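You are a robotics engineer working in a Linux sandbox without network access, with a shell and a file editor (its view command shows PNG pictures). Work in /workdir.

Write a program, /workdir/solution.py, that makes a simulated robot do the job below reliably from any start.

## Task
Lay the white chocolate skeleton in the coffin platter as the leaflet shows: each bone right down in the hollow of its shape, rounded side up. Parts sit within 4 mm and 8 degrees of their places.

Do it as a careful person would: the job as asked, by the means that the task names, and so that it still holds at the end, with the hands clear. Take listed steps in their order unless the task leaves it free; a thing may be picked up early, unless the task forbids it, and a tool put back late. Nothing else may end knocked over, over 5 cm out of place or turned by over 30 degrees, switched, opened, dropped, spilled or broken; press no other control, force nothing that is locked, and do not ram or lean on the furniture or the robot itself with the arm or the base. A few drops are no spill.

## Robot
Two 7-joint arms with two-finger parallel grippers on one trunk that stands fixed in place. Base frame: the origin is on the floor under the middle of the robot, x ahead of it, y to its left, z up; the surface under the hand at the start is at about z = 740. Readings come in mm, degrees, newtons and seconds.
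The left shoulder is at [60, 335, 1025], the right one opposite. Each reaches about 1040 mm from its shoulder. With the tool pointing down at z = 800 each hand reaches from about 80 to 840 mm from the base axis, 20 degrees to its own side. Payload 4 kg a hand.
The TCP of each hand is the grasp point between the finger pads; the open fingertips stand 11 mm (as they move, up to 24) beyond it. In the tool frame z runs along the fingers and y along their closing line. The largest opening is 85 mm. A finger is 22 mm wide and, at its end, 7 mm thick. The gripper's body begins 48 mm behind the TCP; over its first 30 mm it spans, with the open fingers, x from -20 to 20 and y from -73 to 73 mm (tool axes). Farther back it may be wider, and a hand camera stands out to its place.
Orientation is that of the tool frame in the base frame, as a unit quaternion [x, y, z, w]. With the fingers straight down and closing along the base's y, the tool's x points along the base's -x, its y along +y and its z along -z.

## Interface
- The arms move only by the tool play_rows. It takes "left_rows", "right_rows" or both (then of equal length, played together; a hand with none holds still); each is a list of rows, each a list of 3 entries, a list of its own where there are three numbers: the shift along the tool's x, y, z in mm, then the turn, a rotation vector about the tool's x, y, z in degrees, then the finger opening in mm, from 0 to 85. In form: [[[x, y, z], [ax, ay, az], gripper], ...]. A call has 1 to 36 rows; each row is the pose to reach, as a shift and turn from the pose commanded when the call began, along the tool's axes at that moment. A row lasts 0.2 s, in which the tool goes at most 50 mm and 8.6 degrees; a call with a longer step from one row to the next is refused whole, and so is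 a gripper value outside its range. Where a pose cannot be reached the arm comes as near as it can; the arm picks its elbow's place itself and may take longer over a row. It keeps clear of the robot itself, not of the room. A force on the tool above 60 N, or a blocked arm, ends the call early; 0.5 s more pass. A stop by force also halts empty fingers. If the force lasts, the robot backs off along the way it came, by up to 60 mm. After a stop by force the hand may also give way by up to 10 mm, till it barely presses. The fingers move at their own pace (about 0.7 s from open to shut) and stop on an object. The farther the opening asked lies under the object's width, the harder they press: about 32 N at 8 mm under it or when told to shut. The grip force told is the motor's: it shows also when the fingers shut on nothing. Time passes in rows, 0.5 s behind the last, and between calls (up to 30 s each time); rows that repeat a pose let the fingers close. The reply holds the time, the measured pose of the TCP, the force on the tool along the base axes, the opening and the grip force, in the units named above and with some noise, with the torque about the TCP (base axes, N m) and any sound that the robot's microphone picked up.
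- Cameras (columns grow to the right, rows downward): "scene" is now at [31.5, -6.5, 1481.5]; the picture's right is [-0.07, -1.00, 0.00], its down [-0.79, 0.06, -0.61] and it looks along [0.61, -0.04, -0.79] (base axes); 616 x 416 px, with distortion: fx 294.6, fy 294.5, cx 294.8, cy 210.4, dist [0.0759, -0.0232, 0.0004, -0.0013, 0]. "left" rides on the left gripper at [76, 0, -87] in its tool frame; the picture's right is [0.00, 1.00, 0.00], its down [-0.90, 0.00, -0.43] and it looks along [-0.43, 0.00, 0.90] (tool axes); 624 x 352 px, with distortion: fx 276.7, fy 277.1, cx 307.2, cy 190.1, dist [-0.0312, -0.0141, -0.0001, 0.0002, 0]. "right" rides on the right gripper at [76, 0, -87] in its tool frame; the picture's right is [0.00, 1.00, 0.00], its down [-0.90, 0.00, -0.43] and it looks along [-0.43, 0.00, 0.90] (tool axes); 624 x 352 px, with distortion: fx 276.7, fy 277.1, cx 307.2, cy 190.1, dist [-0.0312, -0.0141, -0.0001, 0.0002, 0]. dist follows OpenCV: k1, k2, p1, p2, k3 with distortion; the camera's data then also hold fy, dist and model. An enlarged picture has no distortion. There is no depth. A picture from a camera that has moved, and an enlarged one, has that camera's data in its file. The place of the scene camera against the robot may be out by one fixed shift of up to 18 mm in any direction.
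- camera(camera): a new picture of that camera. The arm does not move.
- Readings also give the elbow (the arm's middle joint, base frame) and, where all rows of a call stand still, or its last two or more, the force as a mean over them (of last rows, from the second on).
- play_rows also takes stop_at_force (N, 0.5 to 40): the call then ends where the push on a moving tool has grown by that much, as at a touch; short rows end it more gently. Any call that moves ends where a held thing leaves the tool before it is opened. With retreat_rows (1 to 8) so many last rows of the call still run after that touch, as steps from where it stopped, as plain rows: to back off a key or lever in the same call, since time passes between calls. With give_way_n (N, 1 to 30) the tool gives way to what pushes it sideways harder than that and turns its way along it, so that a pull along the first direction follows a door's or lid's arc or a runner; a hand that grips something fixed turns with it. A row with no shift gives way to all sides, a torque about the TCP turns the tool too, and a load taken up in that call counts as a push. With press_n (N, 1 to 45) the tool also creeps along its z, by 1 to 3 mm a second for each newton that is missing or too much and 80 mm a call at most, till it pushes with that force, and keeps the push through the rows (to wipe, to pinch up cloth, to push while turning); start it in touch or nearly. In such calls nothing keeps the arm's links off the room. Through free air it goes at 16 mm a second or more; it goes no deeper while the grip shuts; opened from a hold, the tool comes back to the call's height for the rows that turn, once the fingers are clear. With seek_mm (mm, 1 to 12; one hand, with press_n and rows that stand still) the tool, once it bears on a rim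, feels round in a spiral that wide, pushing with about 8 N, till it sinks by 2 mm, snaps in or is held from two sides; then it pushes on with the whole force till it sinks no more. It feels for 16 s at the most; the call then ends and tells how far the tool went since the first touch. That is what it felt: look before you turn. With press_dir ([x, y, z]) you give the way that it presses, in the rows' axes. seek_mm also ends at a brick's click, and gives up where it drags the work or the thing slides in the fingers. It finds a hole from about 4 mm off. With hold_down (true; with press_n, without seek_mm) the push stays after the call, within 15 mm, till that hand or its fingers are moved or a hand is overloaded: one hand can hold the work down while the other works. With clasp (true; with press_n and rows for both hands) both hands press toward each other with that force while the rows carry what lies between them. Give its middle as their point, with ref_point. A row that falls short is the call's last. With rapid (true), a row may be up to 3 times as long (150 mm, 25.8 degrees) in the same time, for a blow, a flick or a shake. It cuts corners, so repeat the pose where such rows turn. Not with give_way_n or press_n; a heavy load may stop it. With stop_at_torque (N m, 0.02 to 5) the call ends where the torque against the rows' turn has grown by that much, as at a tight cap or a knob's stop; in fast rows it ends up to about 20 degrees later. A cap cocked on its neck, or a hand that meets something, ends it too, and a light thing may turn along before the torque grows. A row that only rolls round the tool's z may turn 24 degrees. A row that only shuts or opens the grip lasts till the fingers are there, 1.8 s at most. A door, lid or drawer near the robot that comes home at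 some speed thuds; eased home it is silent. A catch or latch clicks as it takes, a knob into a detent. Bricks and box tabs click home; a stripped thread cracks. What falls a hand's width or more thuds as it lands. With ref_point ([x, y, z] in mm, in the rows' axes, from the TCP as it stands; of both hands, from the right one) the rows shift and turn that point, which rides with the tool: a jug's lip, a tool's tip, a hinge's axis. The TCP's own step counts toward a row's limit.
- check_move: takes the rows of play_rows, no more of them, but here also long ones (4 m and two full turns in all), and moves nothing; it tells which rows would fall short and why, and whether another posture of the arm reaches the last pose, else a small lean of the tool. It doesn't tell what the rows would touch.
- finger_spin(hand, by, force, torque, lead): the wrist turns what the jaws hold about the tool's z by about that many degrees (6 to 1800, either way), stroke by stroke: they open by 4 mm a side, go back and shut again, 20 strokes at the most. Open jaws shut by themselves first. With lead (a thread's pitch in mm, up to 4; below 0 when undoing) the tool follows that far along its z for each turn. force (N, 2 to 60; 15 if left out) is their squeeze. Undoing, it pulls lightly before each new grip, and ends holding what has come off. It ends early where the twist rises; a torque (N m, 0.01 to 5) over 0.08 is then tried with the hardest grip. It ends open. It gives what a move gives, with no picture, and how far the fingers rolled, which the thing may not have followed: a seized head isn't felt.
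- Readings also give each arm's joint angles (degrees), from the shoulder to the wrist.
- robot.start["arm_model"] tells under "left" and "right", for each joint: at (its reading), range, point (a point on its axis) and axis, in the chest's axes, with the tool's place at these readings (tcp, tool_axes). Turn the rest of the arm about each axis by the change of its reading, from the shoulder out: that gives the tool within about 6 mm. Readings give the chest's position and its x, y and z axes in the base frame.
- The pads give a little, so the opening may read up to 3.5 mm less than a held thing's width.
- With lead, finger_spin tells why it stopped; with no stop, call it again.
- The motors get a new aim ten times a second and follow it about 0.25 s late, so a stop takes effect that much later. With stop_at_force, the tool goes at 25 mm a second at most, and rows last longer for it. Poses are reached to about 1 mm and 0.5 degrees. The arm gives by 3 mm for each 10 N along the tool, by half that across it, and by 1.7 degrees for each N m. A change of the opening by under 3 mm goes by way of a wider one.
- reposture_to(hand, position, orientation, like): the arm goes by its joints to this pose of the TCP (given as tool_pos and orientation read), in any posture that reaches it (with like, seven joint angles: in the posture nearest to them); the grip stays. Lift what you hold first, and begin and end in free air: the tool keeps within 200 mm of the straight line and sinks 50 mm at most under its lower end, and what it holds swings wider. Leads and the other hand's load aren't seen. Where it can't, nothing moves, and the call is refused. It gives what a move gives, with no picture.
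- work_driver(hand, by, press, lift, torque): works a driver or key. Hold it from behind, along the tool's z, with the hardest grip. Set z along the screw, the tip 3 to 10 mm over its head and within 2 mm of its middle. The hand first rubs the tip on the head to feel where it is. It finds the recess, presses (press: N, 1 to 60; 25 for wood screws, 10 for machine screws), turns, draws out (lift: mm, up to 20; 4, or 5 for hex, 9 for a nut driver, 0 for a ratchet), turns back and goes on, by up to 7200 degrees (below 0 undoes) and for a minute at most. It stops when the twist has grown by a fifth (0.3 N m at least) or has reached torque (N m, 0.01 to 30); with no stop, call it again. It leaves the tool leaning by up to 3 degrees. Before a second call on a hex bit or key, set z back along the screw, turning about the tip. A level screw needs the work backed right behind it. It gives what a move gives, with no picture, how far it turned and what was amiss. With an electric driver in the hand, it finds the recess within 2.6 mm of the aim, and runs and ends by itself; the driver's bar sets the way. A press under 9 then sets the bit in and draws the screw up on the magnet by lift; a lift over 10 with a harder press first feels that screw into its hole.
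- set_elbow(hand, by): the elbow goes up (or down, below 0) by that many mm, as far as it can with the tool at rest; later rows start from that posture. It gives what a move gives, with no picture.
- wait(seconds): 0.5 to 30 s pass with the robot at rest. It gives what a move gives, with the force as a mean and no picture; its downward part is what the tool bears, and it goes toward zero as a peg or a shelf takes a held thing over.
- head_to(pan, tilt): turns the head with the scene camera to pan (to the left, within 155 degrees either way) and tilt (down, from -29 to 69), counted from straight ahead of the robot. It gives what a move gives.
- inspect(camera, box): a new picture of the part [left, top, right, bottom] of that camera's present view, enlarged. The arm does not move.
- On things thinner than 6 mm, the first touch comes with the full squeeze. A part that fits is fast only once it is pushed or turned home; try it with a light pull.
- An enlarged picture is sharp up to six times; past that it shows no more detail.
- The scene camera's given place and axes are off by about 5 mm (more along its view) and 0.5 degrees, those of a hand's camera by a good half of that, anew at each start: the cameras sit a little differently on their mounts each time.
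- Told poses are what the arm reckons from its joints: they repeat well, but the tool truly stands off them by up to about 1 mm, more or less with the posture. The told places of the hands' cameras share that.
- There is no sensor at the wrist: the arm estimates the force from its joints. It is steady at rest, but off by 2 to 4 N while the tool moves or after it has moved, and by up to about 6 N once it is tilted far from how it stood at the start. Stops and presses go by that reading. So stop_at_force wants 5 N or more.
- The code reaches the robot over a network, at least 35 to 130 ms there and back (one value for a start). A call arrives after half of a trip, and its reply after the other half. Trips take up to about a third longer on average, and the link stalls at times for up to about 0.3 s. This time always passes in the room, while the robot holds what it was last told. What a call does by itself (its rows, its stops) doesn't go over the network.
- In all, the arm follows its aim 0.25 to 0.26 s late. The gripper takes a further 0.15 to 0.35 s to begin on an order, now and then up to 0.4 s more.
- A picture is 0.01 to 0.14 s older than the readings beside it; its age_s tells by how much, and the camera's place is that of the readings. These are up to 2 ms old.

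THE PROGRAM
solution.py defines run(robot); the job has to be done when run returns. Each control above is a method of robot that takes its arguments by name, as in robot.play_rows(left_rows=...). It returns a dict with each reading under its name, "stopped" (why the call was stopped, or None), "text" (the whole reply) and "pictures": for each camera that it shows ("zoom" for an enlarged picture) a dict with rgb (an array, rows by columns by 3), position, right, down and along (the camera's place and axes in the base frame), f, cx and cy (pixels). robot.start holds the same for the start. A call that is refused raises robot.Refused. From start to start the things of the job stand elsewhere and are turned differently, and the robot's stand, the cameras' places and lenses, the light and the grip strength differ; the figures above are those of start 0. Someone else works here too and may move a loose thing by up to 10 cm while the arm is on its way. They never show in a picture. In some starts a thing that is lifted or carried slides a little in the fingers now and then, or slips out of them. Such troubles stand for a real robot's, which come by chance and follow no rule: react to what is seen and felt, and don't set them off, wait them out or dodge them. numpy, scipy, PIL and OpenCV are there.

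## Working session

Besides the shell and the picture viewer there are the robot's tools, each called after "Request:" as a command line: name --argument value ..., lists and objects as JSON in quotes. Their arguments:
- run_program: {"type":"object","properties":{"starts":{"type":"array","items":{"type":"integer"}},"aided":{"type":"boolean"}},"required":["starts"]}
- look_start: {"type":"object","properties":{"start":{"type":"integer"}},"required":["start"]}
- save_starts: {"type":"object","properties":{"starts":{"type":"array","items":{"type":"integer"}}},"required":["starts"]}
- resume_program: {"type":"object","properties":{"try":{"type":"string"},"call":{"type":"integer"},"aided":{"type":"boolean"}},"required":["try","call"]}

Start 0 reads:
t: 0.0
left_tool_pos: [515.5, 171.9, 1034.6]
left_orientation: [0.0, 1.0, 0.0, 0.0]
left_ft_force: [0.0, 0.0, 0.0]
left_ft_torque: [0.0, 0.0, 0.0]
left_opening: 85.2
left_gripper_force: 0.2
left_joint angles: [-4.0, 29.4, -38.8, 76.2, 18.1, 80.6, 145.9]
left_elbow: [261.9, 351.0, 1392.9]
right_tool_pos: [487.0, -241.8, 1060.4]
right_orientation: [0.0, 1.0, 0.0, 0.0]
right_ft_force: [0.0, 0.0, 0.0]
right_ft_torque: [0.0, 0.0, 0.0]
right_opening: 85.2
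right_gripper_force: 0.1
right_joint angles: [-28.2, 30.9, -66.9, 81.4, 28.2, 85.9, 142.4]
right_elbow: [242.0, -438.0, 1389.1]
chest position: [0.1, 0.1, 1024.9]
chest axes: [[1.0, 0.0004, 0.0], [-0.0004, 1.0, 0.0], [0.0, 0.0, 1.0]]
head pan, tilt: [-4.2, 52.5]
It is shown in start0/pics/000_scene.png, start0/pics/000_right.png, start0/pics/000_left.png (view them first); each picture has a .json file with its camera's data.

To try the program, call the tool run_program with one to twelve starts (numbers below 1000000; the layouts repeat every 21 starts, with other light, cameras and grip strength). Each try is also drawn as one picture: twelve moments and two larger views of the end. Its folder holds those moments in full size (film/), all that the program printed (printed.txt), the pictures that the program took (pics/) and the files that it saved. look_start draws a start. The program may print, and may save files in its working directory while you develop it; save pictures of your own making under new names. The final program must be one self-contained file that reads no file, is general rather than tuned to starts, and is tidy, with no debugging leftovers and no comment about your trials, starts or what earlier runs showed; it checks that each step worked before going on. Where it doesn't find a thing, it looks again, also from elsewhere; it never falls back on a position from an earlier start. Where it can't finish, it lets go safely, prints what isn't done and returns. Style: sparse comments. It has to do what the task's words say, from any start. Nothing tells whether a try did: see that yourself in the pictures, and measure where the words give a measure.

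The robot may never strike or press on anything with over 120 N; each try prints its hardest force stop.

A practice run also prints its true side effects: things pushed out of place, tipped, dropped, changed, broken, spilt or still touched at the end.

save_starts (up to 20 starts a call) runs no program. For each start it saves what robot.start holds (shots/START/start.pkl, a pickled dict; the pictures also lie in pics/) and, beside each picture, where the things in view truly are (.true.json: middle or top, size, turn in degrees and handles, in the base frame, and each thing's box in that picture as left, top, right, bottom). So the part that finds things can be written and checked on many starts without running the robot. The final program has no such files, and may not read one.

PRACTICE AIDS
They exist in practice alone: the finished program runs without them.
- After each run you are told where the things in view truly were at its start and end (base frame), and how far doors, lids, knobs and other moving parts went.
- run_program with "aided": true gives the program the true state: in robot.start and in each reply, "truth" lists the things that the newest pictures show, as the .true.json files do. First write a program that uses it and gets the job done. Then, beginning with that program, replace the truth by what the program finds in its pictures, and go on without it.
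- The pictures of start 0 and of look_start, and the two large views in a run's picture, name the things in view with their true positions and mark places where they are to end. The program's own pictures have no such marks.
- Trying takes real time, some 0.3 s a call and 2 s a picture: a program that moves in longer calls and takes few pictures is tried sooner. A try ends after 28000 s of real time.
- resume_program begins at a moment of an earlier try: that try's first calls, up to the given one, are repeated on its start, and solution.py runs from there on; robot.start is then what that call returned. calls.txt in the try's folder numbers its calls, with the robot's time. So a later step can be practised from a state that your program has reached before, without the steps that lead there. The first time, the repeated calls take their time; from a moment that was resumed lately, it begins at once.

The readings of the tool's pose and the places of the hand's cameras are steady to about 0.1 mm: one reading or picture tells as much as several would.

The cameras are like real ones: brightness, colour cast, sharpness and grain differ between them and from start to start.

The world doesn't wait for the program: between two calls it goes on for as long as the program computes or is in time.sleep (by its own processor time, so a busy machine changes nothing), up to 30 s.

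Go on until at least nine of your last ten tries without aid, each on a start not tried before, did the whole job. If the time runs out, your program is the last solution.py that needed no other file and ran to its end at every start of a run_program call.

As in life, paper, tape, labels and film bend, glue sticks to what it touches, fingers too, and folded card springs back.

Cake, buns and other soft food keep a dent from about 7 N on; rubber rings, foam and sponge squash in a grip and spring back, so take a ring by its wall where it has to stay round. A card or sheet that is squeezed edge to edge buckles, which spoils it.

```bash
cd /workdir; ls -laR . | head -50; cat start0/pics/*.json; nproc; free -g; python3 -V
```

```text
.:
total 16
drwxr-xr-x  4 agent agent 4096 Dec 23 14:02 .
drwxr-xr-x 22 root  root  4096 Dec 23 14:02 ..
drwxr-xr-x  2 agent agent 4096 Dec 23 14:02 pics
drwxr-xr-x  3 agent agent 4096 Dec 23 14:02 start0

./pics:
total 8
drwxr-xr-x 2 agent agent 4096 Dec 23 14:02 .
drwxr-xr-x 4 agent agent 4096 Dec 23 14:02 ..

./start0:
total 12
drwxr-xr-x 3 agent agent 4096 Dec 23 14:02 .
drwxr-xr-x 4 agent agent 4096 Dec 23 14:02 ..
drwxr-xr-x 2 agent agent 4096 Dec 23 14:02 pics

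./start0/pics:
total 1024
drwxr-xr-x 2 agent agent   4096 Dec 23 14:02 .
drwxr-xr-x 3 agent agent   4096 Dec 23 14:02 ..
-rw-r--r-- 1 agent agent    273 Jan  1  1970 000_left.json
-rw-r--r-- 1 agent agent 285463 Jan  1  1970 000_left.png
-rw-r--r-- 1 agent agent    275 Jan  1  1970 000_right.json
-rw-r--r-- 1 agent agent 342747 Jan  1  1970 000_right.png
-rw-r--r-- 1 agent agent    273 Jan  1  1970 000_scene.json
-rw-r--r-- 1 agent agent 397066 Jan  1  1970 000_scene.png
{"position": [438.6, 171.6, 1121.9], "right": [-0.0017, 1.0, -0.0023], "down": [0.9024, 0.0025, 0.431], "along": [0.431, -0.0012, -0.9024], "f": 276.7, "cx": 307.2, "cy": 190.1, "fy": 277.1, "dist": [-0.0312, -0.0141, -0.0001, 0.0002, 0], "model": "radial", "age_s": 0.052}{"position": [410.9, -242.1, 1147.1], "right": [-0.0002, 1.0, -0.001], "down": [0.9023, 0.0007, 0.4311], "along": [0.4311, -0.0007, -0.9023], "f": 276.7, "cx": 307.2, "cy": 190.1, "fy": 277.1, "dist": [-0.0312, -0.0141, -0.0001, 0.0002, 0], "model": "radial", "age_s": 0.023}{"position": [31.5, -6.5, 1481.5], "right": [-0.0731, -0.9973, 0.0], "down": [-0.7912, 0.058, -0.6088], "along": [0.6072, -0.0445, -0.7933], "f": 294.6, "cx": 294.8, "cy": 210.4, "fy": 294.5, "dist": [0.0759, -0.0232, 0.0004, -0.0013, 0], "model": "radial", "age_s": 0.037}2
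               total        used        free      shared  buff/cache   available
Mem:               3           0           3           0           0           3
Swap:              0           0           0
Python 3.13.15
```

View /workdir/start0/pics/000_scene.png

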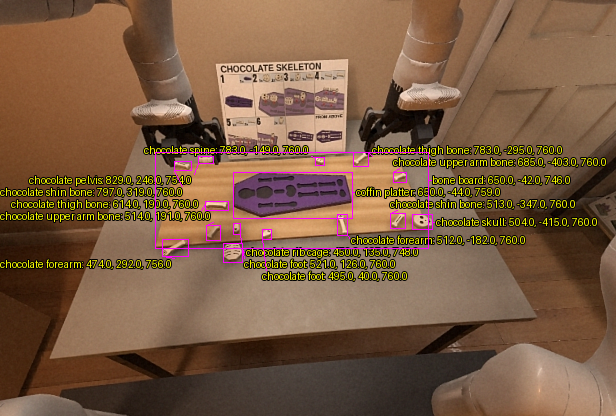

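View /workdir/start0/pics/000_right.png

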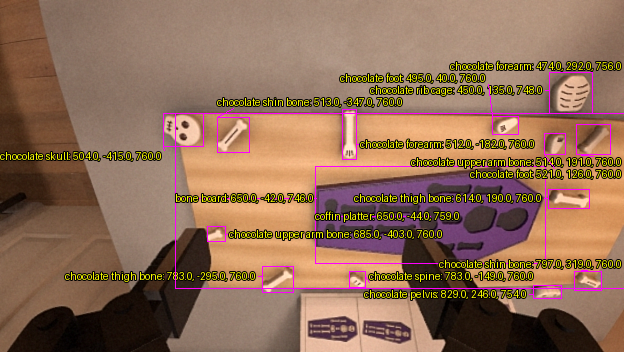

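View /workdir/start0/pics/000_left.png

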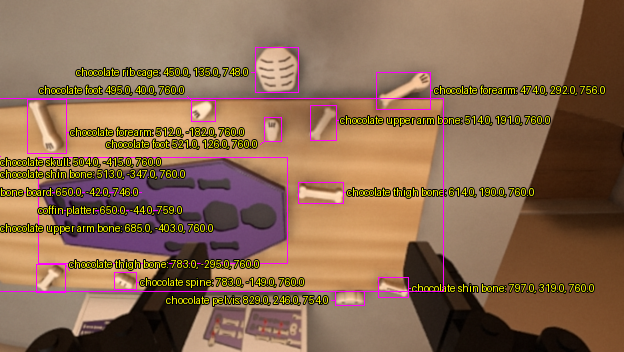

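Request:
save_starts --starts '[0,1,2,3,4,5,6,7,8,9,10]'

```text
shots/0: start.pkl, pics/000_scene.true.json, pics/000_right.true.json, pics/000_left.true.json
shots/1: start.pkl, pics/000_scene.true.json, pics/000_right.true.json, pics/000_left.true.json
shots/2: start.pkl, pics/000_scene.true.json, pics/000_right.true.json, pics/000_left.true.json
shots/3: start.pkl, pics/000_scene.true.json, pics/000_right.true.json, pics/000_left.true.json
shots/4: start.pkl, pics/000_scene.true.json, pics/000_right.true.json, pics/000_left.true.json
shots/5: start.pkl, pics/000_scene.true.json, pics/000_right.true.json, pics/000_left.true.json
shots/6: start.pkl, pics/000_scene.true.json, pics/000_right.true.json, pics/000_left.true.json
shots/7: start.pkl, pics/000_scene.true.json, pics/000_right.true.json, pics/000_left.true.json
shots/8: start.pkl, pics/000_scene.true.json, pics/000_right.true.json, pics/000_left.true.json
shots/9: start.pkl, pics/000_scene.true.json, pics/000_right.true.json, pics/000_left.true.json
shots/10: start.pkl, pics/000_scene.true.json, pics/000_right.true.json, pics/000_left.true.json
```

Request:
look_start --start 1

```text
t: 0.0
left_tool_pos: [491.1, 232.1, 1044.2]
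left_orientation: [0.0, 1.0, -0.001, 0.0]
left_ft_force: [0.0, 0.0, 0.0]
left_ft_torque: [0.0, 0.0, 0.0]
left_opening: 85.2
left_gripper_force: 0.1
left_joint angles: [-17.7, 25.2, -46.5, 82.9, 18.2, 79.7, 150.6]
left_elbow: [224.0, 390.1, 1408.1]
right_tool_pos: [437.0, -142.7, 1077.2]
right_orientation: [-0.001, 1.0, -0.001, -0.001]
right_ft_force: [0.0, 0.0, 0.0]
right_ft_torque: [0.0, 0.0, 0.0]
right_opening: 85.2
right_gripper_force: 0.0
right_joint angles: [-1.6, 19.4, -39.9, 81.9, 12.4, 83.2, 141.9]
right_elbow: [196.1, -340.9, 1423.1]
chest position: [-0.1, -0.1, 1024.7]
chest axes: [[1.0, 0.0004, 0.0], [-0.0004, 1.0, 0.0], [0.0, 0.0, 1.0]]
head pan, tilt: [0.7, 45.6]
pictures: runs/002_start1/pics/000_scene.png, runs/002_start1/pics/000_right.png, runs/002_start1/pics/000_left.png
```

```bash
cd /workdir; cat shots/0/pics/000_scene.true.json; echo; python3 -c "
import pickle
d=pickle.load(open('shots/0/start.pkl','rb'))
for k,v in d.items():
    if k!='pictures': print(k,repr(v))
for k,v in d['pictures'].items(): print(k,{a:(b if a!='rgb' else b.shape) for a,b in v.items()})
"; ls shots/0/pics; pip list 2>/dev/null
```

```text
{"time_s": 0.0, "things": [{"name": "coffin platter", "centre": [650.0, -44.0, 759.0], "size": [366.0, 176.0, 14.0], "yaw": -90.0, "tilt": 0, "foot_top_z": [752.0, 766.0], "box": [233, 172, 352, 218]}, {"name": "chocolate skull", "centre": [504.0, -415.0, 760.0], "size": [51.0, 44.0, 16.0], "yaw": -110.0, "tilt": 0, "foot_top_z": [752.0, 768.0], "box": [412, 214, 432, 229]}, {"name": "chocolate rib cage", "centre": [450.0, 135.0, 748.0], "size": [50.0, 52.0, 16.0], "yaw": -176.0, "tilt": 0, "foot_top_z": [740.0, 756.0], "box": [223, 243, 242, 262]}, {"name": "chocolate spine", "centre": [783.0, -149.0, 760.0], "size": [33.0, 15.0, 16.0],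 "yaw": -130.0, "tilt": 0, "foot_top_z": [752.0, 768.0], "box": [315, 157, 324, 165]}, {"name": "chocolate pelvis", "centre": [829.0, 246.0, 754.0], "size": [30.0, 50.0, 16.0], "yaw": -180.0, "tilt": 29, "foot_top_z": [739.0, 768.0], "box": [198, 156, 213, 163]}, {"name": "chocolate upper arm bone", "centre": [514.0, 191.0, 760.0], "size": [44.0, 17.0, 16.0], "yaw": 147.0, "tilt": 0, "foot_top_z": [752.0, 768.0], "box": [206, 225, 220, 240]}, {"name": "chocolate upper arm bone", "centre": [685.0, -403.0, 760.0], "size": [44.0, 17.0, 16.0], "yaw": -66.0, "tilt": 0, "foot_top_z": [752.0, 768.0], "box": [393, 172, 406, 182]}, {"name": "chocolate forearm", "centre": [512.0, -182.0, 760.0], "size": [68.0, 20.0, 16.0], "yaw": 3.0, "tilt": 0, "foot_top_z": [752.0, 768.0], "box": [337, 214, 347, 235]}, {"name": "chocolate forearm", "centre": [474.0, 292.0, 756.0], "size": [68.0, 20.0, 16.0], "yaw": 115.0, "tilt": 26, "foot_top_z": [738.0, 774.0], "box": [162, 239, 188, 256]}, {"name": "chocolate thigh bone", "centre": [783.0, -295.0, 760.0], "size": [64.0, 20.0, 16.0], "yaw": -50.0, "tilt": 0, "foot_top_z": [752.0, 768.0], "box": [353, 152, 368, 166]}, {"name": "chocolate thigh bone", "centre": [614.0, 190.0, 760.0], "size": [64.0, 20.0, 16.0], "yaw": -99.0, "tilt": 0, "foot_top_z": [752.0, 768.0], "box": [205, 201, 228, 210]}, {"name": "chocolate shin bone", "centre": [797.0, 319.0, 760.0], "size": [54.0, 17.0, 16.0], "yaw": 68.0, "tilt": 0, "foot_top_z": [752.0, 768.0], "box": [174, 161, 191, 170]}, {"name": "chocolate shin bone", "centre": [513.0, -347.0, 760.0], "size": [54.0, 17.0, 16.0], "yaw": 135.0, "tilt": 0, "foot_top_z": [752.0, 768.0], "box": [390, 213, 405, 228]}, {"name": "chocolate foot", "centre": [521.0, 126.0, 760.0], "size": [30.0, 19.0, 16.0], "yaw": 175.0, "tilt":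 0, "foot_top_z": [752.0, 768.0], "box": [233, 223, 240, 234]}, {"name": "chocolate foot", "centre": [495.0, 40.0, 760.0], "size": [30.0, 19.0, 16.0], "yaw": -59.0, "tilt": 0, "foot_top_z": [752.0, 768.0], "box": [262, 229, 271, 239]}, {"name": "bone board", "centre": [650.0, -42.0, 746.0], "size": [780.0, 330.0, 12.0], "yaw": -90.0, "tilt": 0, "foot_top_z": [740.0, 752.0], "box": [155, 152, 428, 248]}]}
stopped None
text 't: 0.0\nleft_tool_pos: [515.5, 171.9, 1034.6]\nleft_orientation: [0.0, 1.0, 0.0, 0.0]\nleft_ft_force: [0.0, 0.0, 0.0]\nleft_ft_torque: [0.0, 0.0, 0.0]\nleft_opening: 85.2\nleft_gripper_force: 0.2\nleft_joint angles: [-4.0, 29.4, -38.8, 76.2, 18.1, 80.6, 145.9]\nleft_elbow: [261.9, 351.0, 1392.9]\nright_tool_pos: [487.0, -241.8, 1060.4]\nright_orientation: [0.0, 1.0, 0.0, 0.0]\nright_ft_force: [0.0, 0.0, 0.0]\nright_ft_torque: [0.0, 0.0, 0.0]\nright_opening: 85.2\nright_gripper_force: 0.1\nright_joint angles: [-28.2, 30.9, -66.9, 81.4, 28.2, 85.9, 142.4]\nright_elbow: [242.0, -438.0, 1389.1]\nchest position: [0.1, 0.1, 1024.9]\nchest axes: [[1.0, 0.0004, 0.0], [-0.0004, 1.0, 0.0], [0.0, 0.0, 1.0]]\nhead pan, tilt: [-4.2, 52.5]'
t 0.0
left_tool_pos [515.5, 171.9, 1034.6]
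left_orientation [0.0, 1.0, 0.0, 0.0]
left_ft_force [0.0, 0.0, 0.0]
left_ft_torque [0.0, 0.0, 0.0]
left_opening 85.2
left_gripper_force 0.2
left_joint angles [-4.0, 29.4, -38.8, 76.2, 18.1, 80.6, 145.9]
left_elbow [261.9, 351.0, 1392.9]
right_tool_pos [487.0, -241.8, 1060.4]
right_orientation [0.0, 1.0, 0.0, 0.0]
right_ft_force [0.0, 0.0, 0.0]
right_ft_torque [0.0, 0.0, 0.0]
right_opening 85.2
right_gripper_force 0.1
right_joint angles [-28.2, 30.9, -66.9, 81.4, 28.2, 85.9, 142.4]
right_elbow [242.0, -438.0, 1389.1]
chest position [0.1, 0.1, 1024.9]
chest axes [[1.0, 0.0004, 0.0], [-0.0004, 1.0, 0.0], [0.0, 0.0, 1.0]]
head pan, tilt [-4.2, 52.5]
arm_model {'left': {'at': [-4.03, 29.37, -38.81, 76.18, 18.12, 80.58, 145.92], 'range': [[-175.0, 175.0], [-126.0, 126.0], [-175.0, 175.0], [2.0, 145.0], [-175.0, 175.0], [-117.0, 117.0], [-175.0, 175.0]], 'point': [[60.0, 330.0, -128.4], [59.6, 335.4, 0.0], [162.1, 349.0, 183.3], [261.9, 351.0, 368.7], [429.1, 230.7, 336.7], [515.6, 172.0, 319.4], [515.6, 171.7, 151.9]], 'axis': [[0.0, 0.0, -1.0], [-0.0703, 0.9975, 0.0], [0.4892, 0.0345, 0.8715], [0.4901, 0.8157, -0.3074], [0.8174, -0.5526, -0.1629], [0.56, 0.8285, -0.0005], [0.0004, -0.0009, -1.0]], 'slides': [False, False, False, False, False, False, False], 'tcp': [515.6, 171.6, 9.9], 'tool_axes': [[-1.0, -0.0004, -0.0004], [-0.0004, 1.0, -0.0009], [0.0004, -0.0009, -1.0]]}, 'right': {'at': [-28.22, 30.86, -66.9, 81.38, 28.25, 85.94, 142.43], 'range': [[-175.0, 175.0], [-126.0, 126.0], [-175.0, 175.0], [2.0, 145.0], [-175.0, 175.0], [-117.0, 117.0], [-175.0, 175.0]], 'point': [[60.0, -330.0, -128.4], [57.5, -334.7, 0.0], [149.5, -391.4, 180.6], [241.4, -437.8, 364.2], [403.0, -306.6, 352.5], [486.7, -242.1, 345.1], [486.7, -242.0, 177.6]], 'axis': [[0.0, 0.0, 1.0], [0.4729, 0.8811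, 0.0], [-0.452, 0.2425, -0.8584], [-0.5102, 0.7191, 0.4718], [-0.7912, -0.6075, 0.0704], [-0.609, 0.7931, -0.0004], [-0.0006, 0.0, 1.0]], 'slides': [False, False, False, False, False, False, False], 'tcp': [486.8, -242.0, 35.6], 'tool_axes': [[-1.0, 0.001, -0.0006], [0.001, 1.0, 0.0], [0.0006, 0.0, -1.0]]}}
scene {'position': array([  31.5,   -6.5, 1481.5]), 'right': array([-0.0731, -0.9973,  0.    ]), 'down': array([-0.7912,  0.058 , -0.6088]), 'along': array([ 0.6072, -0.0445, -0.7933]), 'f': 294.6, 'cx': 294.8, 'cy': 210.4, 'fy': 294.5, 'dist': array([ 0.0759, -0.0232,  0.0004, -0.0013,  0.    ]), 'model': 'radial', 'age_s': 0.037, 'rgb': (416, 616, 3)}
right {'position': array([ 410.9, -242.1, 1147.1]), 'right': array([-2.e-04,  1.e+00, -1.e-03]), 'down': array([9.023e-01, 7.000e-04, 4.311e-01]), 'along': array([ 4.311e-01, -7.000e-04, -9.023e-01]), 'f': 276.7, 'cx': 307.2, 'cy': 190.1, 'fy': 277.1, 'dist': array([-0.0312, -0.0141, -0.0001,  0.0002,  0.    ]), 'model': 'radial', 'age_s': 0.023, 'rgb': (352, 624, 3)}
left {'position': array([ 438.6,  171.6, 1121.9]), 'right': array([-0.0017,  1.    , -0.0023]), 'down': array([0.9024, 0.0025, 0.431 ]), 'along': array([ 0.431 , -0.0012, -0.9024]), 'f': 276.7, 'cx': 307.2, 'cy': 190.1, 'fy': 277.1, 'dist': array([-0.0312, -0.0141, -0.0001,  0.0002,  0.    ]), 'model': 'radial', 'age_s': 0.052, 'rgb': (352, 624, 3)}
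000_left.json
000_left.png
000_left.true.json
000_right.json
000_right.png
000_right.true.json
000_scene.json
000_scene.png
000_scene.true.json
```

View /workdir/runs/002_start1/pics/000_scene.png

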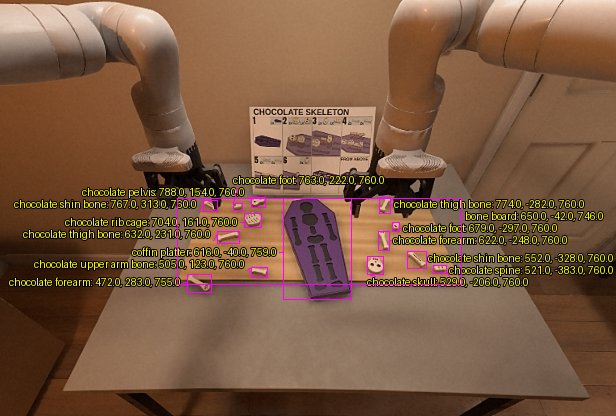

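Request:
save_starts --starts '[11,12,13,14,15,16,17,18,19,20]'

```text
shots/11: start.pkl, pics/000_scene.true.json, pics/000_right.true.json, pics/000_left.true.json
shots/12: start.pkl, pics/000_scene.true.json, pics/000_right.true.json, pics/000_left.true.json
shots/13: start.pkl, pics/000_scene.true.json, pics/000_right.true.json, pics/000_left.true.json
shots/14: start.pkl, pics/000_scene.true.json, pics/000_right.true.json, pics/000_left.true.json
shots/15: start.pkl, pics/000_scene.true.json, pics/000_right.true.json, pics/000_left.true.json
shots/16: start.pkl, pics/000_scene.true.json, pics/000_right.true.json, pics/000_left.true.json
shots/17: start.pkl, pics/000_scene.true.json, pics/000_right.true.json, pics/000_left.true.json
shots/18: start.pkl, pics/000_scene.true.json, pics/000_right.true.json, pics/000_left.true.json
shots/19: start.pkl, pics/000_scene.true.json, pics/000_right.true.json, pics/000_left.true.json
shots/20: start.pkl, pics/000_scene.true.json, pics/000_right.true.json, pics/000_left.true.json
```

```bash
cd /workdir; cat > summ.py <<'E'
import json,pickle,numpy as np,cv2
ims=[]
for s in range(21):
    T={}
    for c in ['scene','left','right']:
        for t in json.load(open(f'shots/{s}/pics/000_{c}.true.json'))['things']:
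            T[(t['name'],tuple(t['centre']))]=t
    print('---',s,len(T))
    print('; '.join(f"{t['name'].replace('chocolate ','').replace(' bone','')} {[int(x) for x in t['centre']]} y{int(t['yaw'])}"+(f" T{t['tilt']}" if t['tilt'] else '') for t in T.values()))
    d=pickle.load(open(f'shots/{s}/start.pkl','rb'))
    ims.append(d['pictures']['scene']['rgb'])
    print(set((t['name'][10:14],tuple(t['size'])) for t in T.values())-(S if s else set()), d['head pan, tilt'],d['pictures']['scene']['position'],[ (c,d['pictures'][c]['f'],d['pictures'][c]['rgb'].shape) for c in d['pictures']])
    if s==0:S=set((t['name'][10:14],tuple(t['size'])) for t in T.values())
ims=[i[60:330,100:520] for i in ims]
ims+= [ims[0]*0]*3
cv2.imwrite('pics/all1.png',np.vstack([np.hstack(ims[r*4:r*4+4]) for r in range(6)])[:,:,::-1])
E
python3 summ.py; python3 -c "
import numpy,scipy,cv2;print(numpy.__version__,scipy.__version__,cv2.__version__)"; python3 -c "import matplotlib"; which gcc
```

```text
--- 0 16
coffin platter [650, -44, 759] y-90; skull [504, -415, 760] y-110; rib cage [450, 135, 748] y-176; spine [783, -149, 760] y-130; pelvis [829, 246, 754] y-180 T29; upper arm [514, 191, 760] y147; upper arm [685, -403, 760] y-66; forearm [512, -182, 760] y3; forearm [474, 292, 756] y115 T26; thigh [783, -295, 760] y-50; thigh [614, 190, 760] y-99; shin [797, 319, 760] y68; shin [513, -347, 760] y135; foot [521, 126, 760] y175; foot [495, 40, 760] y-59; bone board [650, -42, 746] y-90
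{('pelv', (30.0, 50.0, 16.0)), ('fore', (68.0, 20.0, 16.0)), ('uppe', (44.0, 17.0, 16.0)), ('tter', (366.0, 176.0, 14.0)), ('spin', (33.0, 15.0, 16.0)), ('shin', (54.0, 17.0, 16.0)), ('skul', (51.0, 44.0, 16.0)), ('rib ', (50.0, 52.0, 16.0)), ('', (780.0, 330.0, 12.0)), ('foot', (30.0, 19.0, 16.0)), ('thig', (64.0, 20.0, 16.0))} [-4.2, 52.5] [  31.5   -6.5 1481.5] [('scene', 294.6, (416, 616, 3)), ('right', 276.7, (352, 624, 3)), ('left', 276.7, (352, 624, 3))]
--- 1 16
coffin platter [616, -40, 759] y-169; skull [529, -206, 760] y-11; rib cage [704, 161, 760] y-57; spine [521, -383, 760] y93; pelvis [788, 154, 760] y37; upper arm [505, 123, 760] y77; upper arm [791, -344, 760] y156; forearm [622, -248, 760] y3; forearm [472, 283, 755] y-116 T23; thigh [774, -282, 760] y-28; thigh [632, 231, 760] y110; shin [767, 313, 760] y54; shin [552, -328, 760] y33; foot [763, 222, 760] y92; foot [679, -297, 760] y150; bone board [650, -42, 746] y-90
set() [0.7, 45.6] [3.9900e+01 1.2000e+00 1.4926e+03] [('scene', 301.6, (416, 616, 3)), ('right', 276.7, (352, 624, 3)), ('left', 276.7, (352, 624, 3))]
--- 2 16
coffin platter [650, -44, 759] y-90; skull [502, -397, 760] y-56; rib cage [675, 227, 760] y-103; spine [594, -343, 760] y111; pelvis [791, 272, 760] y-59; upper arm [540, 199, 760] y45; upper arm [754, -418, 760] y-54; forearm [472, -103, 756] y167 T16; forearm [605, 352, 759] y94 T21; thigh [745, -316, 760] y117; thigh [614, 190, 760] y-99; shin [852, 215, 748] y16; shin [584, -445, 748] y-5; foot [522, 333, 760] y-136; foot [463, -52, 748] y99; bone board [650, -42, 746] y-90
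set() [-3.7, 51.5] [  32.9   -5.7 1483.1] [('scene', 278.1, (416, 616, 3)), ('right', 276.7, (352, 624, 3)), ('left', 276.7, (352, 624, 3))]
--- 3 16
coffin platter [700, 6, 759] y-90; skull [659, -410, 748] y70; rib cage [628, 377, 760] y-124; spine [671, -341, 760] y-116; pelvis [522, 330, 754] y154 T28; upper arm [592, 253, 760] y-176; upper arm [856, -360, 760] y-51; forearm [549, 23, 760] y103; forearm [551, 146, 760] y28; thigh [775, -286, 760] y-78; thigh [664, 240, 760] y-99; shin [863, 359, 760] y157; shin [587, -341, 760] y79; foot [727, 373, 760] y-136; foot [828, -187, 760] y-130; bone board [700, 8, 746] y-90
set() [-1.1, 45.4] [  40.1   -1.9 1492.8] [('scene', 318.7, (416, 616, 3)), ('right', 276.7, (352, 624, 3)), ('left', 276.7, (352, 624, 3))]
--- 4 16
coffin platter [650, -44, 759] y-90; skull [511, -131, 760] y-76; rib cage [442, -25, 748] y-69; spine [732, -309, 760] y29; pelvis [463, 124, 748] y0; upper arm [567, 178, 760] y53; upper arm [702, -380, 760] y-45; forearm [818, -381, 759] y-9 T22; forearm [474, 288, 757] y-147 T18; thigh [827, -337, 757] y20 T17; thigh [664, 195, 760] y-30; shin [805, 262, 760] y-46; shin [531, -397, 760] y-163; foot [705, 367, 748] y78; foot [492, -204, 760] y-129; bone board [650, -42, 746] y-90
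set() [1.2, 58.4] [  23.7    1.7 1472.9] [('scene', 271.0, (416, 616, 3)), ('right', 276.7, (352, 624, 3)), ('left', 276.7, (352, 624, 3))]
--- 5 15
coffin platter [700, 6, 759] y-90; skull [515, -60, 755] y173 T16; rib cage [875, 271, 757] y26 T22; spine [853, -14, 760] y-127; pelvis [499, 126, 748] y-7; upper arm [561, 113, 760] y21; upper arm [774, -376, 760] y-134; forearm [535, 47, 760] y14; forearm [738, 431, 748] y-4 T180; thigh [889, -258, 748] y-84; thigh [688, 237, 760] y-45; shin [786, 305, 760] y-50; shin [637, -303, 760] y29; foot [664, 409, 754] y119 T39; foot [730, -400, 748] y-163 T90
set() [-1.8, 50.1] [  34.6   -2.9 1485.3] [('scene', 249.4, (416, 616, 3)), ('right', 276.7, (352, 624, 3)), ('left', 276.7, (352, 624, 3))]
--- 6 16
coffin platter [626, -41, 759] y89; skull [564, -465, 748] y-75; rib cage [524, 359, 756] y-160 T22; spine [442, -255, 748] y133; pelvis [843, 204, 748] y92; upper arm [511, 175, 760] y-32; upper arm [798, -378, 760] y-166; forearm [697, -454, 755] y80 T13; forearm [517, 274, 760] y-79; thigh [758, -274, 760] y-69; thigh [614, 190, 760] y-99; shin [704, 380, 748] y-176 T180; shin [535, -331, 760] y-34; foot [616, 377, 748] y-154; foot [848, -300, 748] y45; bone board [650, -42, 746] y-90
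set() [-7.9, 51.6] [  32.   -12.2 1482.9] [('scene', 256.3, (416, 616, 3)), ('right', 276.7, (352, 624, 3)), ('left', 276.7, (352, 624, 3))]
--- 7 16
coffin platter [650, -94, 759] y-90; skull [557, -330, 760] y-86; rib cage [494, 30, 760] y168; spine [848, -351, 748] y-6; pelvis [680, 272, 760] y82; upper arm [504, 165, 760] y143; upper arm [680, -506, 748] y90; forearm [597, -513, 749] y160 T90; forearm [514, 261, 760] y135; thigh [785, -353, 760] y47; thigh [614, 140, 760] y-99; shin [778, 253, 760] y-96; shin [524, -403, 760] y22; foot [590, 242, 760] y130; foot [495, -128, 760] y-123; bone board [650, -92, 746] y-90
set() [-9.6, 51.3] [  32.1  -14.9 1483.4] [('scene', 254.2, (416, 616, 3)), ('right', 276.7, (352, 624, 3)), ('left', 276.7, (352, 624, 3))]
--- 8 15
coffin platter [650, 6, 759] y-90; skull [479, -96, 758] y162 T25; rib cage [772, 358, 760] y-131; spine [525, -205, 760] y-165; pelvis [473, 324, 754] y-153 T29; upper arm [478, 166, 757] y176 T29; upper arm [669, -265, 760] y-65; forearm [732, -400, 748] y4; forearm [516, 23, 760] y-139; thigh [789, -216, 760] y-37; thigh [645, 254, 760] y-10; shin [688, 425, 749] y7 T90; shin [465, -242, 755] y16 T16; foot [536, 234, 760] y-164; foot [521, -45, 760] y-178
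set() [-0.7, 57.0] [ 2.5700e+01 -1.0000e+00  1.4749e+03] [('scene', 310.5, (416, 616, 3)), ('right', 276.7, (352, 624, 3)), ('left', 276.7, (352, 624, 3))]
--- 9 15
coffin platter [700, -44, 759] y-90; skull [645, -393, 760] y-90; rib cage [606, 262, 760] y166; spine [567, -388, 760] y-62; pelvis [522, 200, 754] y180 T29; upper arm [570, 65, 760] y176; upper arm [721, -447, 748] y-21; forearm [526, -180, 757] y54 T23; forearm [519, 272, 756] y-15 T15; thigh [808, -274, 760] y-69; thigh [664, 190, 760] y-99; shin [734, 323, 760] y33; shin [567, -441, 748] y0; foot [726, 270, 760] y-163; foot [838, -337, 760] y-94
set() [0.5, 57.0] [2.5600e+01 8.0000e-01 1.4749e+03] [('scene', 296.7, (416, 616, 3)), ('right', 276.7, (352, 624, 3)), ('left', 276.7, (352, 624, 3))]
--- 10 16
coffin platter [650, 56, 759] y-90; skull [464, -150, 754] y-160 T15; rib cage [761, 385, 760] y-142; spine [449, -55, 748] y76; pelvis [588, 384, 760] y-166; upper arm [519, 266, 760] y64; upper arm [845, -238, 748] y170; forearm [743, -344, 756] y146 T21; forearm [596, 482, 748] y27; thigh [718, -190, 760] y88; thigh [611, 275, 760] y-24; shin [797, 308, 760] y100; shin [566, -222, 760] y-91; foot [510, 53, 760] y-137; foot [448, -224, 748] y-79 T180; bone board [650, 58, 746] y-90
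set() [9.4, 52.4] [  30.7   14.4 1481.7] [('scene', 258.1, (416, 616, 3)), ('right', 276.7, (352, 624, 3)), ('left', 276.7, (352, 624, 3))]
--- 11 16
coffin platter [650, -44, 759] y-90; skull [665, -403, 760] y136; rib cage [474, 237, 757] y47 T20; spine [805, -135, 760] y55; pelvis [709, 380, 748] y-103; upper arm [450, 124, 748] y-89 T180; upper arm [771, -443, 756] y-103 T24; forearm [487, -206, 760] y-150; forearm [526, 90, 760] y-80; thigh [793, -336, 760] y-45; thigh [644, 192, 760] y64; shin [743, 222, 760] y38; shin [591, -414, 760] y-15; foot [577, 326, 760] y59; foot [443, -292, 748] y-174; bone board [650, -42, 746] y-90
set() [-0.1, 61.2] [ 1.960e+01 -1.000e-01  1.469e+03] [('scene', 285.9, (416, 616, 3)), ('right', 276.7, (352, 624, 3)), ('left', 276.7, (352, 624, 3))]
--- 12 16
coffin platter [650, -44, 759] y-90; skull [633, -405, 760] y162; rib cage [490, 71, 760] y-82; spine [517, -366, 760] y-163; pelvis [696, 290, 760] y-109; upper arm [561, 181, 760] y-102; upper arm [800, -386, 760] y13; forearm [452, -197, 749] y-71 T90; forearm [786, 62, 760] y55; thigh [785, -288, 760] y126; thigh [614, 190, 760] y-99; shin [776, 372, 754] y70 T15; shin [529, -406, 760] y-12; foot [551, 289, 760] y-128; foot [569, -335, 760] y-69; bone board [650, -42, 746] y-90
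set() [-2.4, 57.4] [  25.2   -3.4 1474.3] [('scene', 287.4, (416, 616, 3)), ('right', 276.7, (352, 624, 3)), ('left', 276.7, (352, 624, 3))]
--- 13 16
coffin platter [700, -94, 759] y-90; skull [562, -265, 760] y11; rib cage [836, -2, 760] y95; spine [709, -499, 747] y138 T90; pelvis [633, 290, 760] y-176; upper arm [502, 139, 748] y-83 T180; upper arm [873, -380, 757] y39 T30; forearm [496, -112, 748] y111; forearm [537, 207, 760] y54; thigh [783, -331, 760] y38; thigh [664, 140, 760] y-99; shin [788, 320, 748] y36; shin [646, -363, 760] y-165; foot [749, 159, 760] y98; foot [851, -319, 760] y172; bone board [700, -92, 746] y-90
set() [-1.9, 50.0] [  34.8   -3.1 1485.3] [('scene', 233.9, (416, 616, 3)), ('right', 276.7, (352, 624, 3)), ('left', 276.7, (352, 624, 3))]
--- 14 16
coffin platter [650, -44, 759] y-90; skull [448, -308, 748] y-119; rib cage [449, 225, 748] y77; spine [652, -310, 760] y-87; pelvis [805, 297, 760] y16; upper arm [520, 123, 760] y-128; upper arm [716, -405, 760] y-22; forearm [501, -78, 760] y13; forearm [458, 96, 748] y-83; thigh [841, -300, 748] y-64; thigh [587, 198, 760] y108; shin [731, 373, 749] y-26 T90; shin [542, -367, 760] y-55; foot [514, 24, 760] y49; foot [696, -318, 760] y-175; bone board [650, -42, 746] y-90
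set() [-4.1, 52.5] [  31.5   -6.2 1481.5] [('scene', 235.2, (416, 616, 3)), ('right', 276.7, (352, 624, 3)), ('left', 276.7, (352, 624, 3))]
--- 15 16
coffin platter [700, 56, 759] y-90; skull [697, -309, 760] y-38; rib cage [864, 374, 760] y131; spine [550, -64, 760] y-48; pelvis [693, 475, 748] y-100; upper arm [527, 270, 757] y-160 T28; upper arm [864, -287, 760] y103; forearm [511, -240, 749] y-94 T90; forearm [588, 372, 760] y20; thigh [796, -248, 760] y-148; thigh [664, 290, 760] y-99; shin [727, 414, 760] y96; shin [620, -267, 760] y-69; foot [520, 358, 748] y56; foot [577, -353, 748] y-135; bone board [700, 58, 746] y-90
set() [1.8, 49.1] [  35.9    2.9 1486.9] [('scene', 297.1, (416, 616, 3)), ('right', 276.7, (352, 624, 3)), ('left', 276.7, (352, 624, 3))]
--- 16 16
coffin platter [650, -44, 759] y-90; skull [606, -360, 760] y139; rib cage [472, 78, 756] y47 T18; spine [517, -358, 760] y-152; pelvis [551, 326, 760] y28; upper arm [471, 159, 748] y99; upper arm [668, -452, 748] y-45; forearm [514, -125, 760] y66; forearm [627, 345, 760] y169; thigh [785, -388, 760] y169; thigh [614, 190, 760] y-99; shin [704, 229, 760] y11; shin [505, -421, 760] y169; foot [773, 113, 760] y-24; foot [697, -354, 760] y-75; bone board [650, -42, 746] y-90
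set() [1.6, 52.1] [  32.2    2.6 1482.1] [('scene', 248.5, (416, 616, 3)), ('right', 276.7, (352, 624, 3)), ('left', 276.7, (352, 624, 3))]
--- 17 16
coffin platter [603, -100, 759] y-14; skull [609, -446, 760] y93; rib cage [611, 167, 760] y-82; spine [832, -497, 747] y-99 T90; pelvis [805, 263, 755] y35 T22; upper arm [526, 85, 760] y-14; upper arm [680, -525, 760] y173; forearm [580, -289, 760] y23; forearm [512, 199, 760] y108; thigh [783, -412, 760] y105; thigh [612, 60, 760] y174; shin [851, 126, 748] y50; shin [476, -507, 757] y40 T23; foot [687, 274, 748] y4 T90; foot [486, -435, 760] y-58; bone board [650, -142, 746] y-90
set() [-8.8, 52.5] [  30.8  -13.4 1481.6] [('scene', 279.3, (416, 616, 3)), ('right', 276.7, (352, 624, 3)), ('left', 276.7, (352, 624, 3))]
--- 18 16
coffin platter [614, -151, 759] y-173; skull [491, -371, 760] y-22; rib cage [486, 55, 760] y-106; spine [731, -499, 760] y55; pelvis [616, 195, 760] y138; upper arm [506, -8, 760] y-23; upper arm [786, -540, 756] y137 T31; forearm [603, -323, 760] y2; forearm [535, 216, 760] y179; thigh [834, -433, 755] y-139 T15; thigh [657, 89, 760] y-164; shin [726, 168, 760] y149; shin [585, -548, 748] y-12; foot [799, 201, 760] y106; foot [658, -573, 748] y157 T180; bone board [650, -142, 746] y-90
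set() [-12.8, 51.2] [  31.1  -19.8 1483.5] [('scene', 278.2, (416, 616, 3)), ('right', 276.7, (352, 624, 3)), ('left', 276.7, (352, 624, 3))]
--- 19 16
coffin platter [650, -44, 759] y-90; skull [735, -451, 754] y-13 T19; rib cage [542, 202, 760] y17; spine [476, -375, 755] y-2 T34; pelvis [526, 348, 760] y139; upper arm [451, 136, 748] y110; upper arm [836, -350, 748] y-50 T90; forearm [586, -344, 760] y11; forearm [460, 196, 755] y24 T12; thigh [776, -283, 760] y160; thigh [614, 190, 760] y-99; shin [745, 283, 760] y169; shin [575, -414, 760] y154; foot [473, 42, 748] y-98 T90; foot [654, -457, 748] y76; bone board [650, -42, 746] y-90
set() [-3.5, 52.0] [  32.2   -5.4 1482.3] [('scene', 247.6, (416, 616, 3)), ('right', 276.7, (352, 624, 3)), ('left', 276.7, (352, 624, 3))]
--- 20 16
coffin platter [650, -44, 759] y-90; skull [519, -122, 760] y-70; rib cage [530, 374, 754] y-20 T15; spine [775, -441, 755] y-72 T37; pelvis [785, 195, 760] y-50; upper arm [451, 211, 748] y121; upper arm [703, -444, 755] y-82 T23; forearm [451, -170, 748] y-119; forearm [467, -8, 748] y-109; thigh [759, -311, 760] y-160; thigh [614, 190, 760] y-99; shin [715, 249, 760] y100; shin [501, -369, 760] y-139; foot [469, 100, 748] y-132; foot [504, -191, 760] y-177; bone board [650, -42, 746] y-90
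set() [-3.9, 52.8] [  31.1   -6.  1481.1] [('scene', 291.6, (416, 616, 3)), ('right', 276.7, (352, 624, 3)), ('left', 276.7, (352, 624, 3))]
2.3.5 1.16.1 4.12.0Traceback (most recent call last):
  File "<string>", line 1, in <module>
    import matplotlib
ModuleNotFoundError: No module named 'matplotlib'
which: no gcc in (/usr/local/sbin:/usr/local/bin:/usr/sbin:/usr/bin:/sbin:/bin)
```

View /workdir/pics/all1.png

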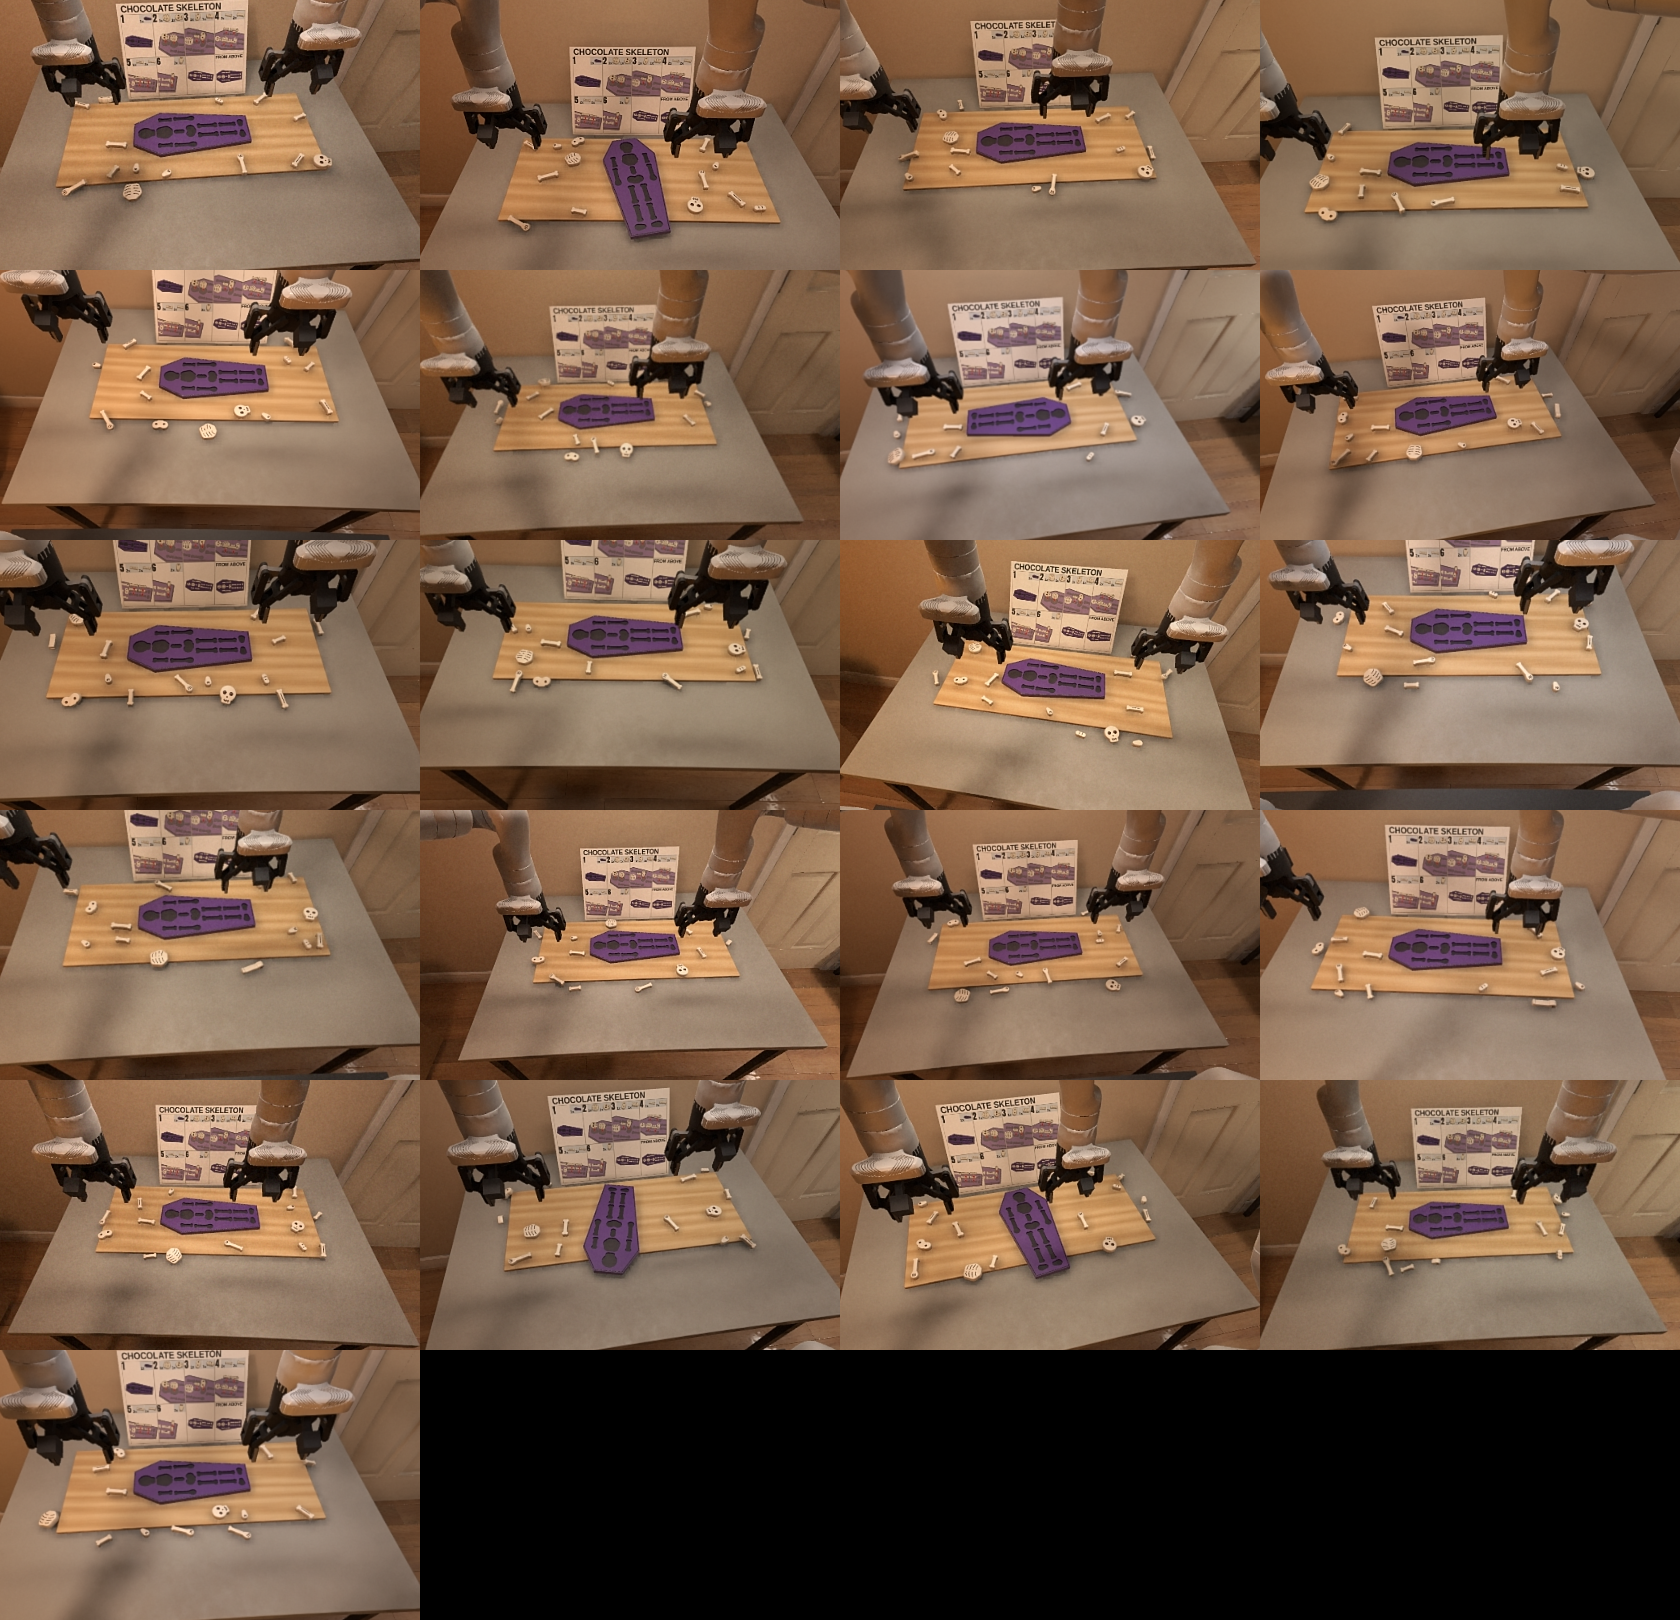

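```bash
cd /workdir; cat > solution.py <<'E'
import numpy as np, pickle, time
from scipy.spatial.transform import Rotation as Ro
def run(robot):
    log=[]
    def keep(tag,r):
        log.append((tag,r)); print(tag, r['text'][:600]); print({k:list(v.keys()) for k,v in r.get('pictures',{}).items()})
        return r
    keep('leaf',robot.inspect(camera='scene',box=[210,55,355,155]))
    keep('leaf',robot.inspect(camera='scene',box=[212,65,292,120]))
    keep('leaf',robot.inspect(camera='scene',box=[275,65,355,120]))
    keep('leaf',robot.inspect(camera='scene',box=[212,105,292,160]))
    keep('leaf',robot.inspect(camera='scene',box=[275,105,355,160]))
    keep('plat',robot.inspect(camera='scene',box=[225,155,360,240]))
    keep('l',robot.inspect(camera='left',box=[30,130,300,282]))
    keep('l',robot.inspect(camera='left',box=[240,40,344,99]))
    keep('l',robot.inspect(camera='left',box=[240,40,340,140]))
    keep('l',robot.inspect(camera='left',box=[0,0,624,352]))
    keep('mv',robot.play_rows(left_rows=[[[0,0,20],[0,0,0],40]]))
    keep('cm',robot.check_move(left_rows=[[[-700,0,20],[0,0,0],40]]))
    print(log[-1][1])
    keep('cm',robot.check_move(left_rows=[[[-100,0,20],[0,0,0],40],[[-100,0,20],[0,0,90],40]]))
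    print(log[-1][1])
    keep('cm',robot.check_move(left_rows=[[[-100,0,20],[0,0,0],40]]))
    print(log[-1][1])
    keep('cam',robot.camera(camera='left'))
    pickle.dump(log,open('log.pkl','wb'))
E
```

```text
(no output)
```

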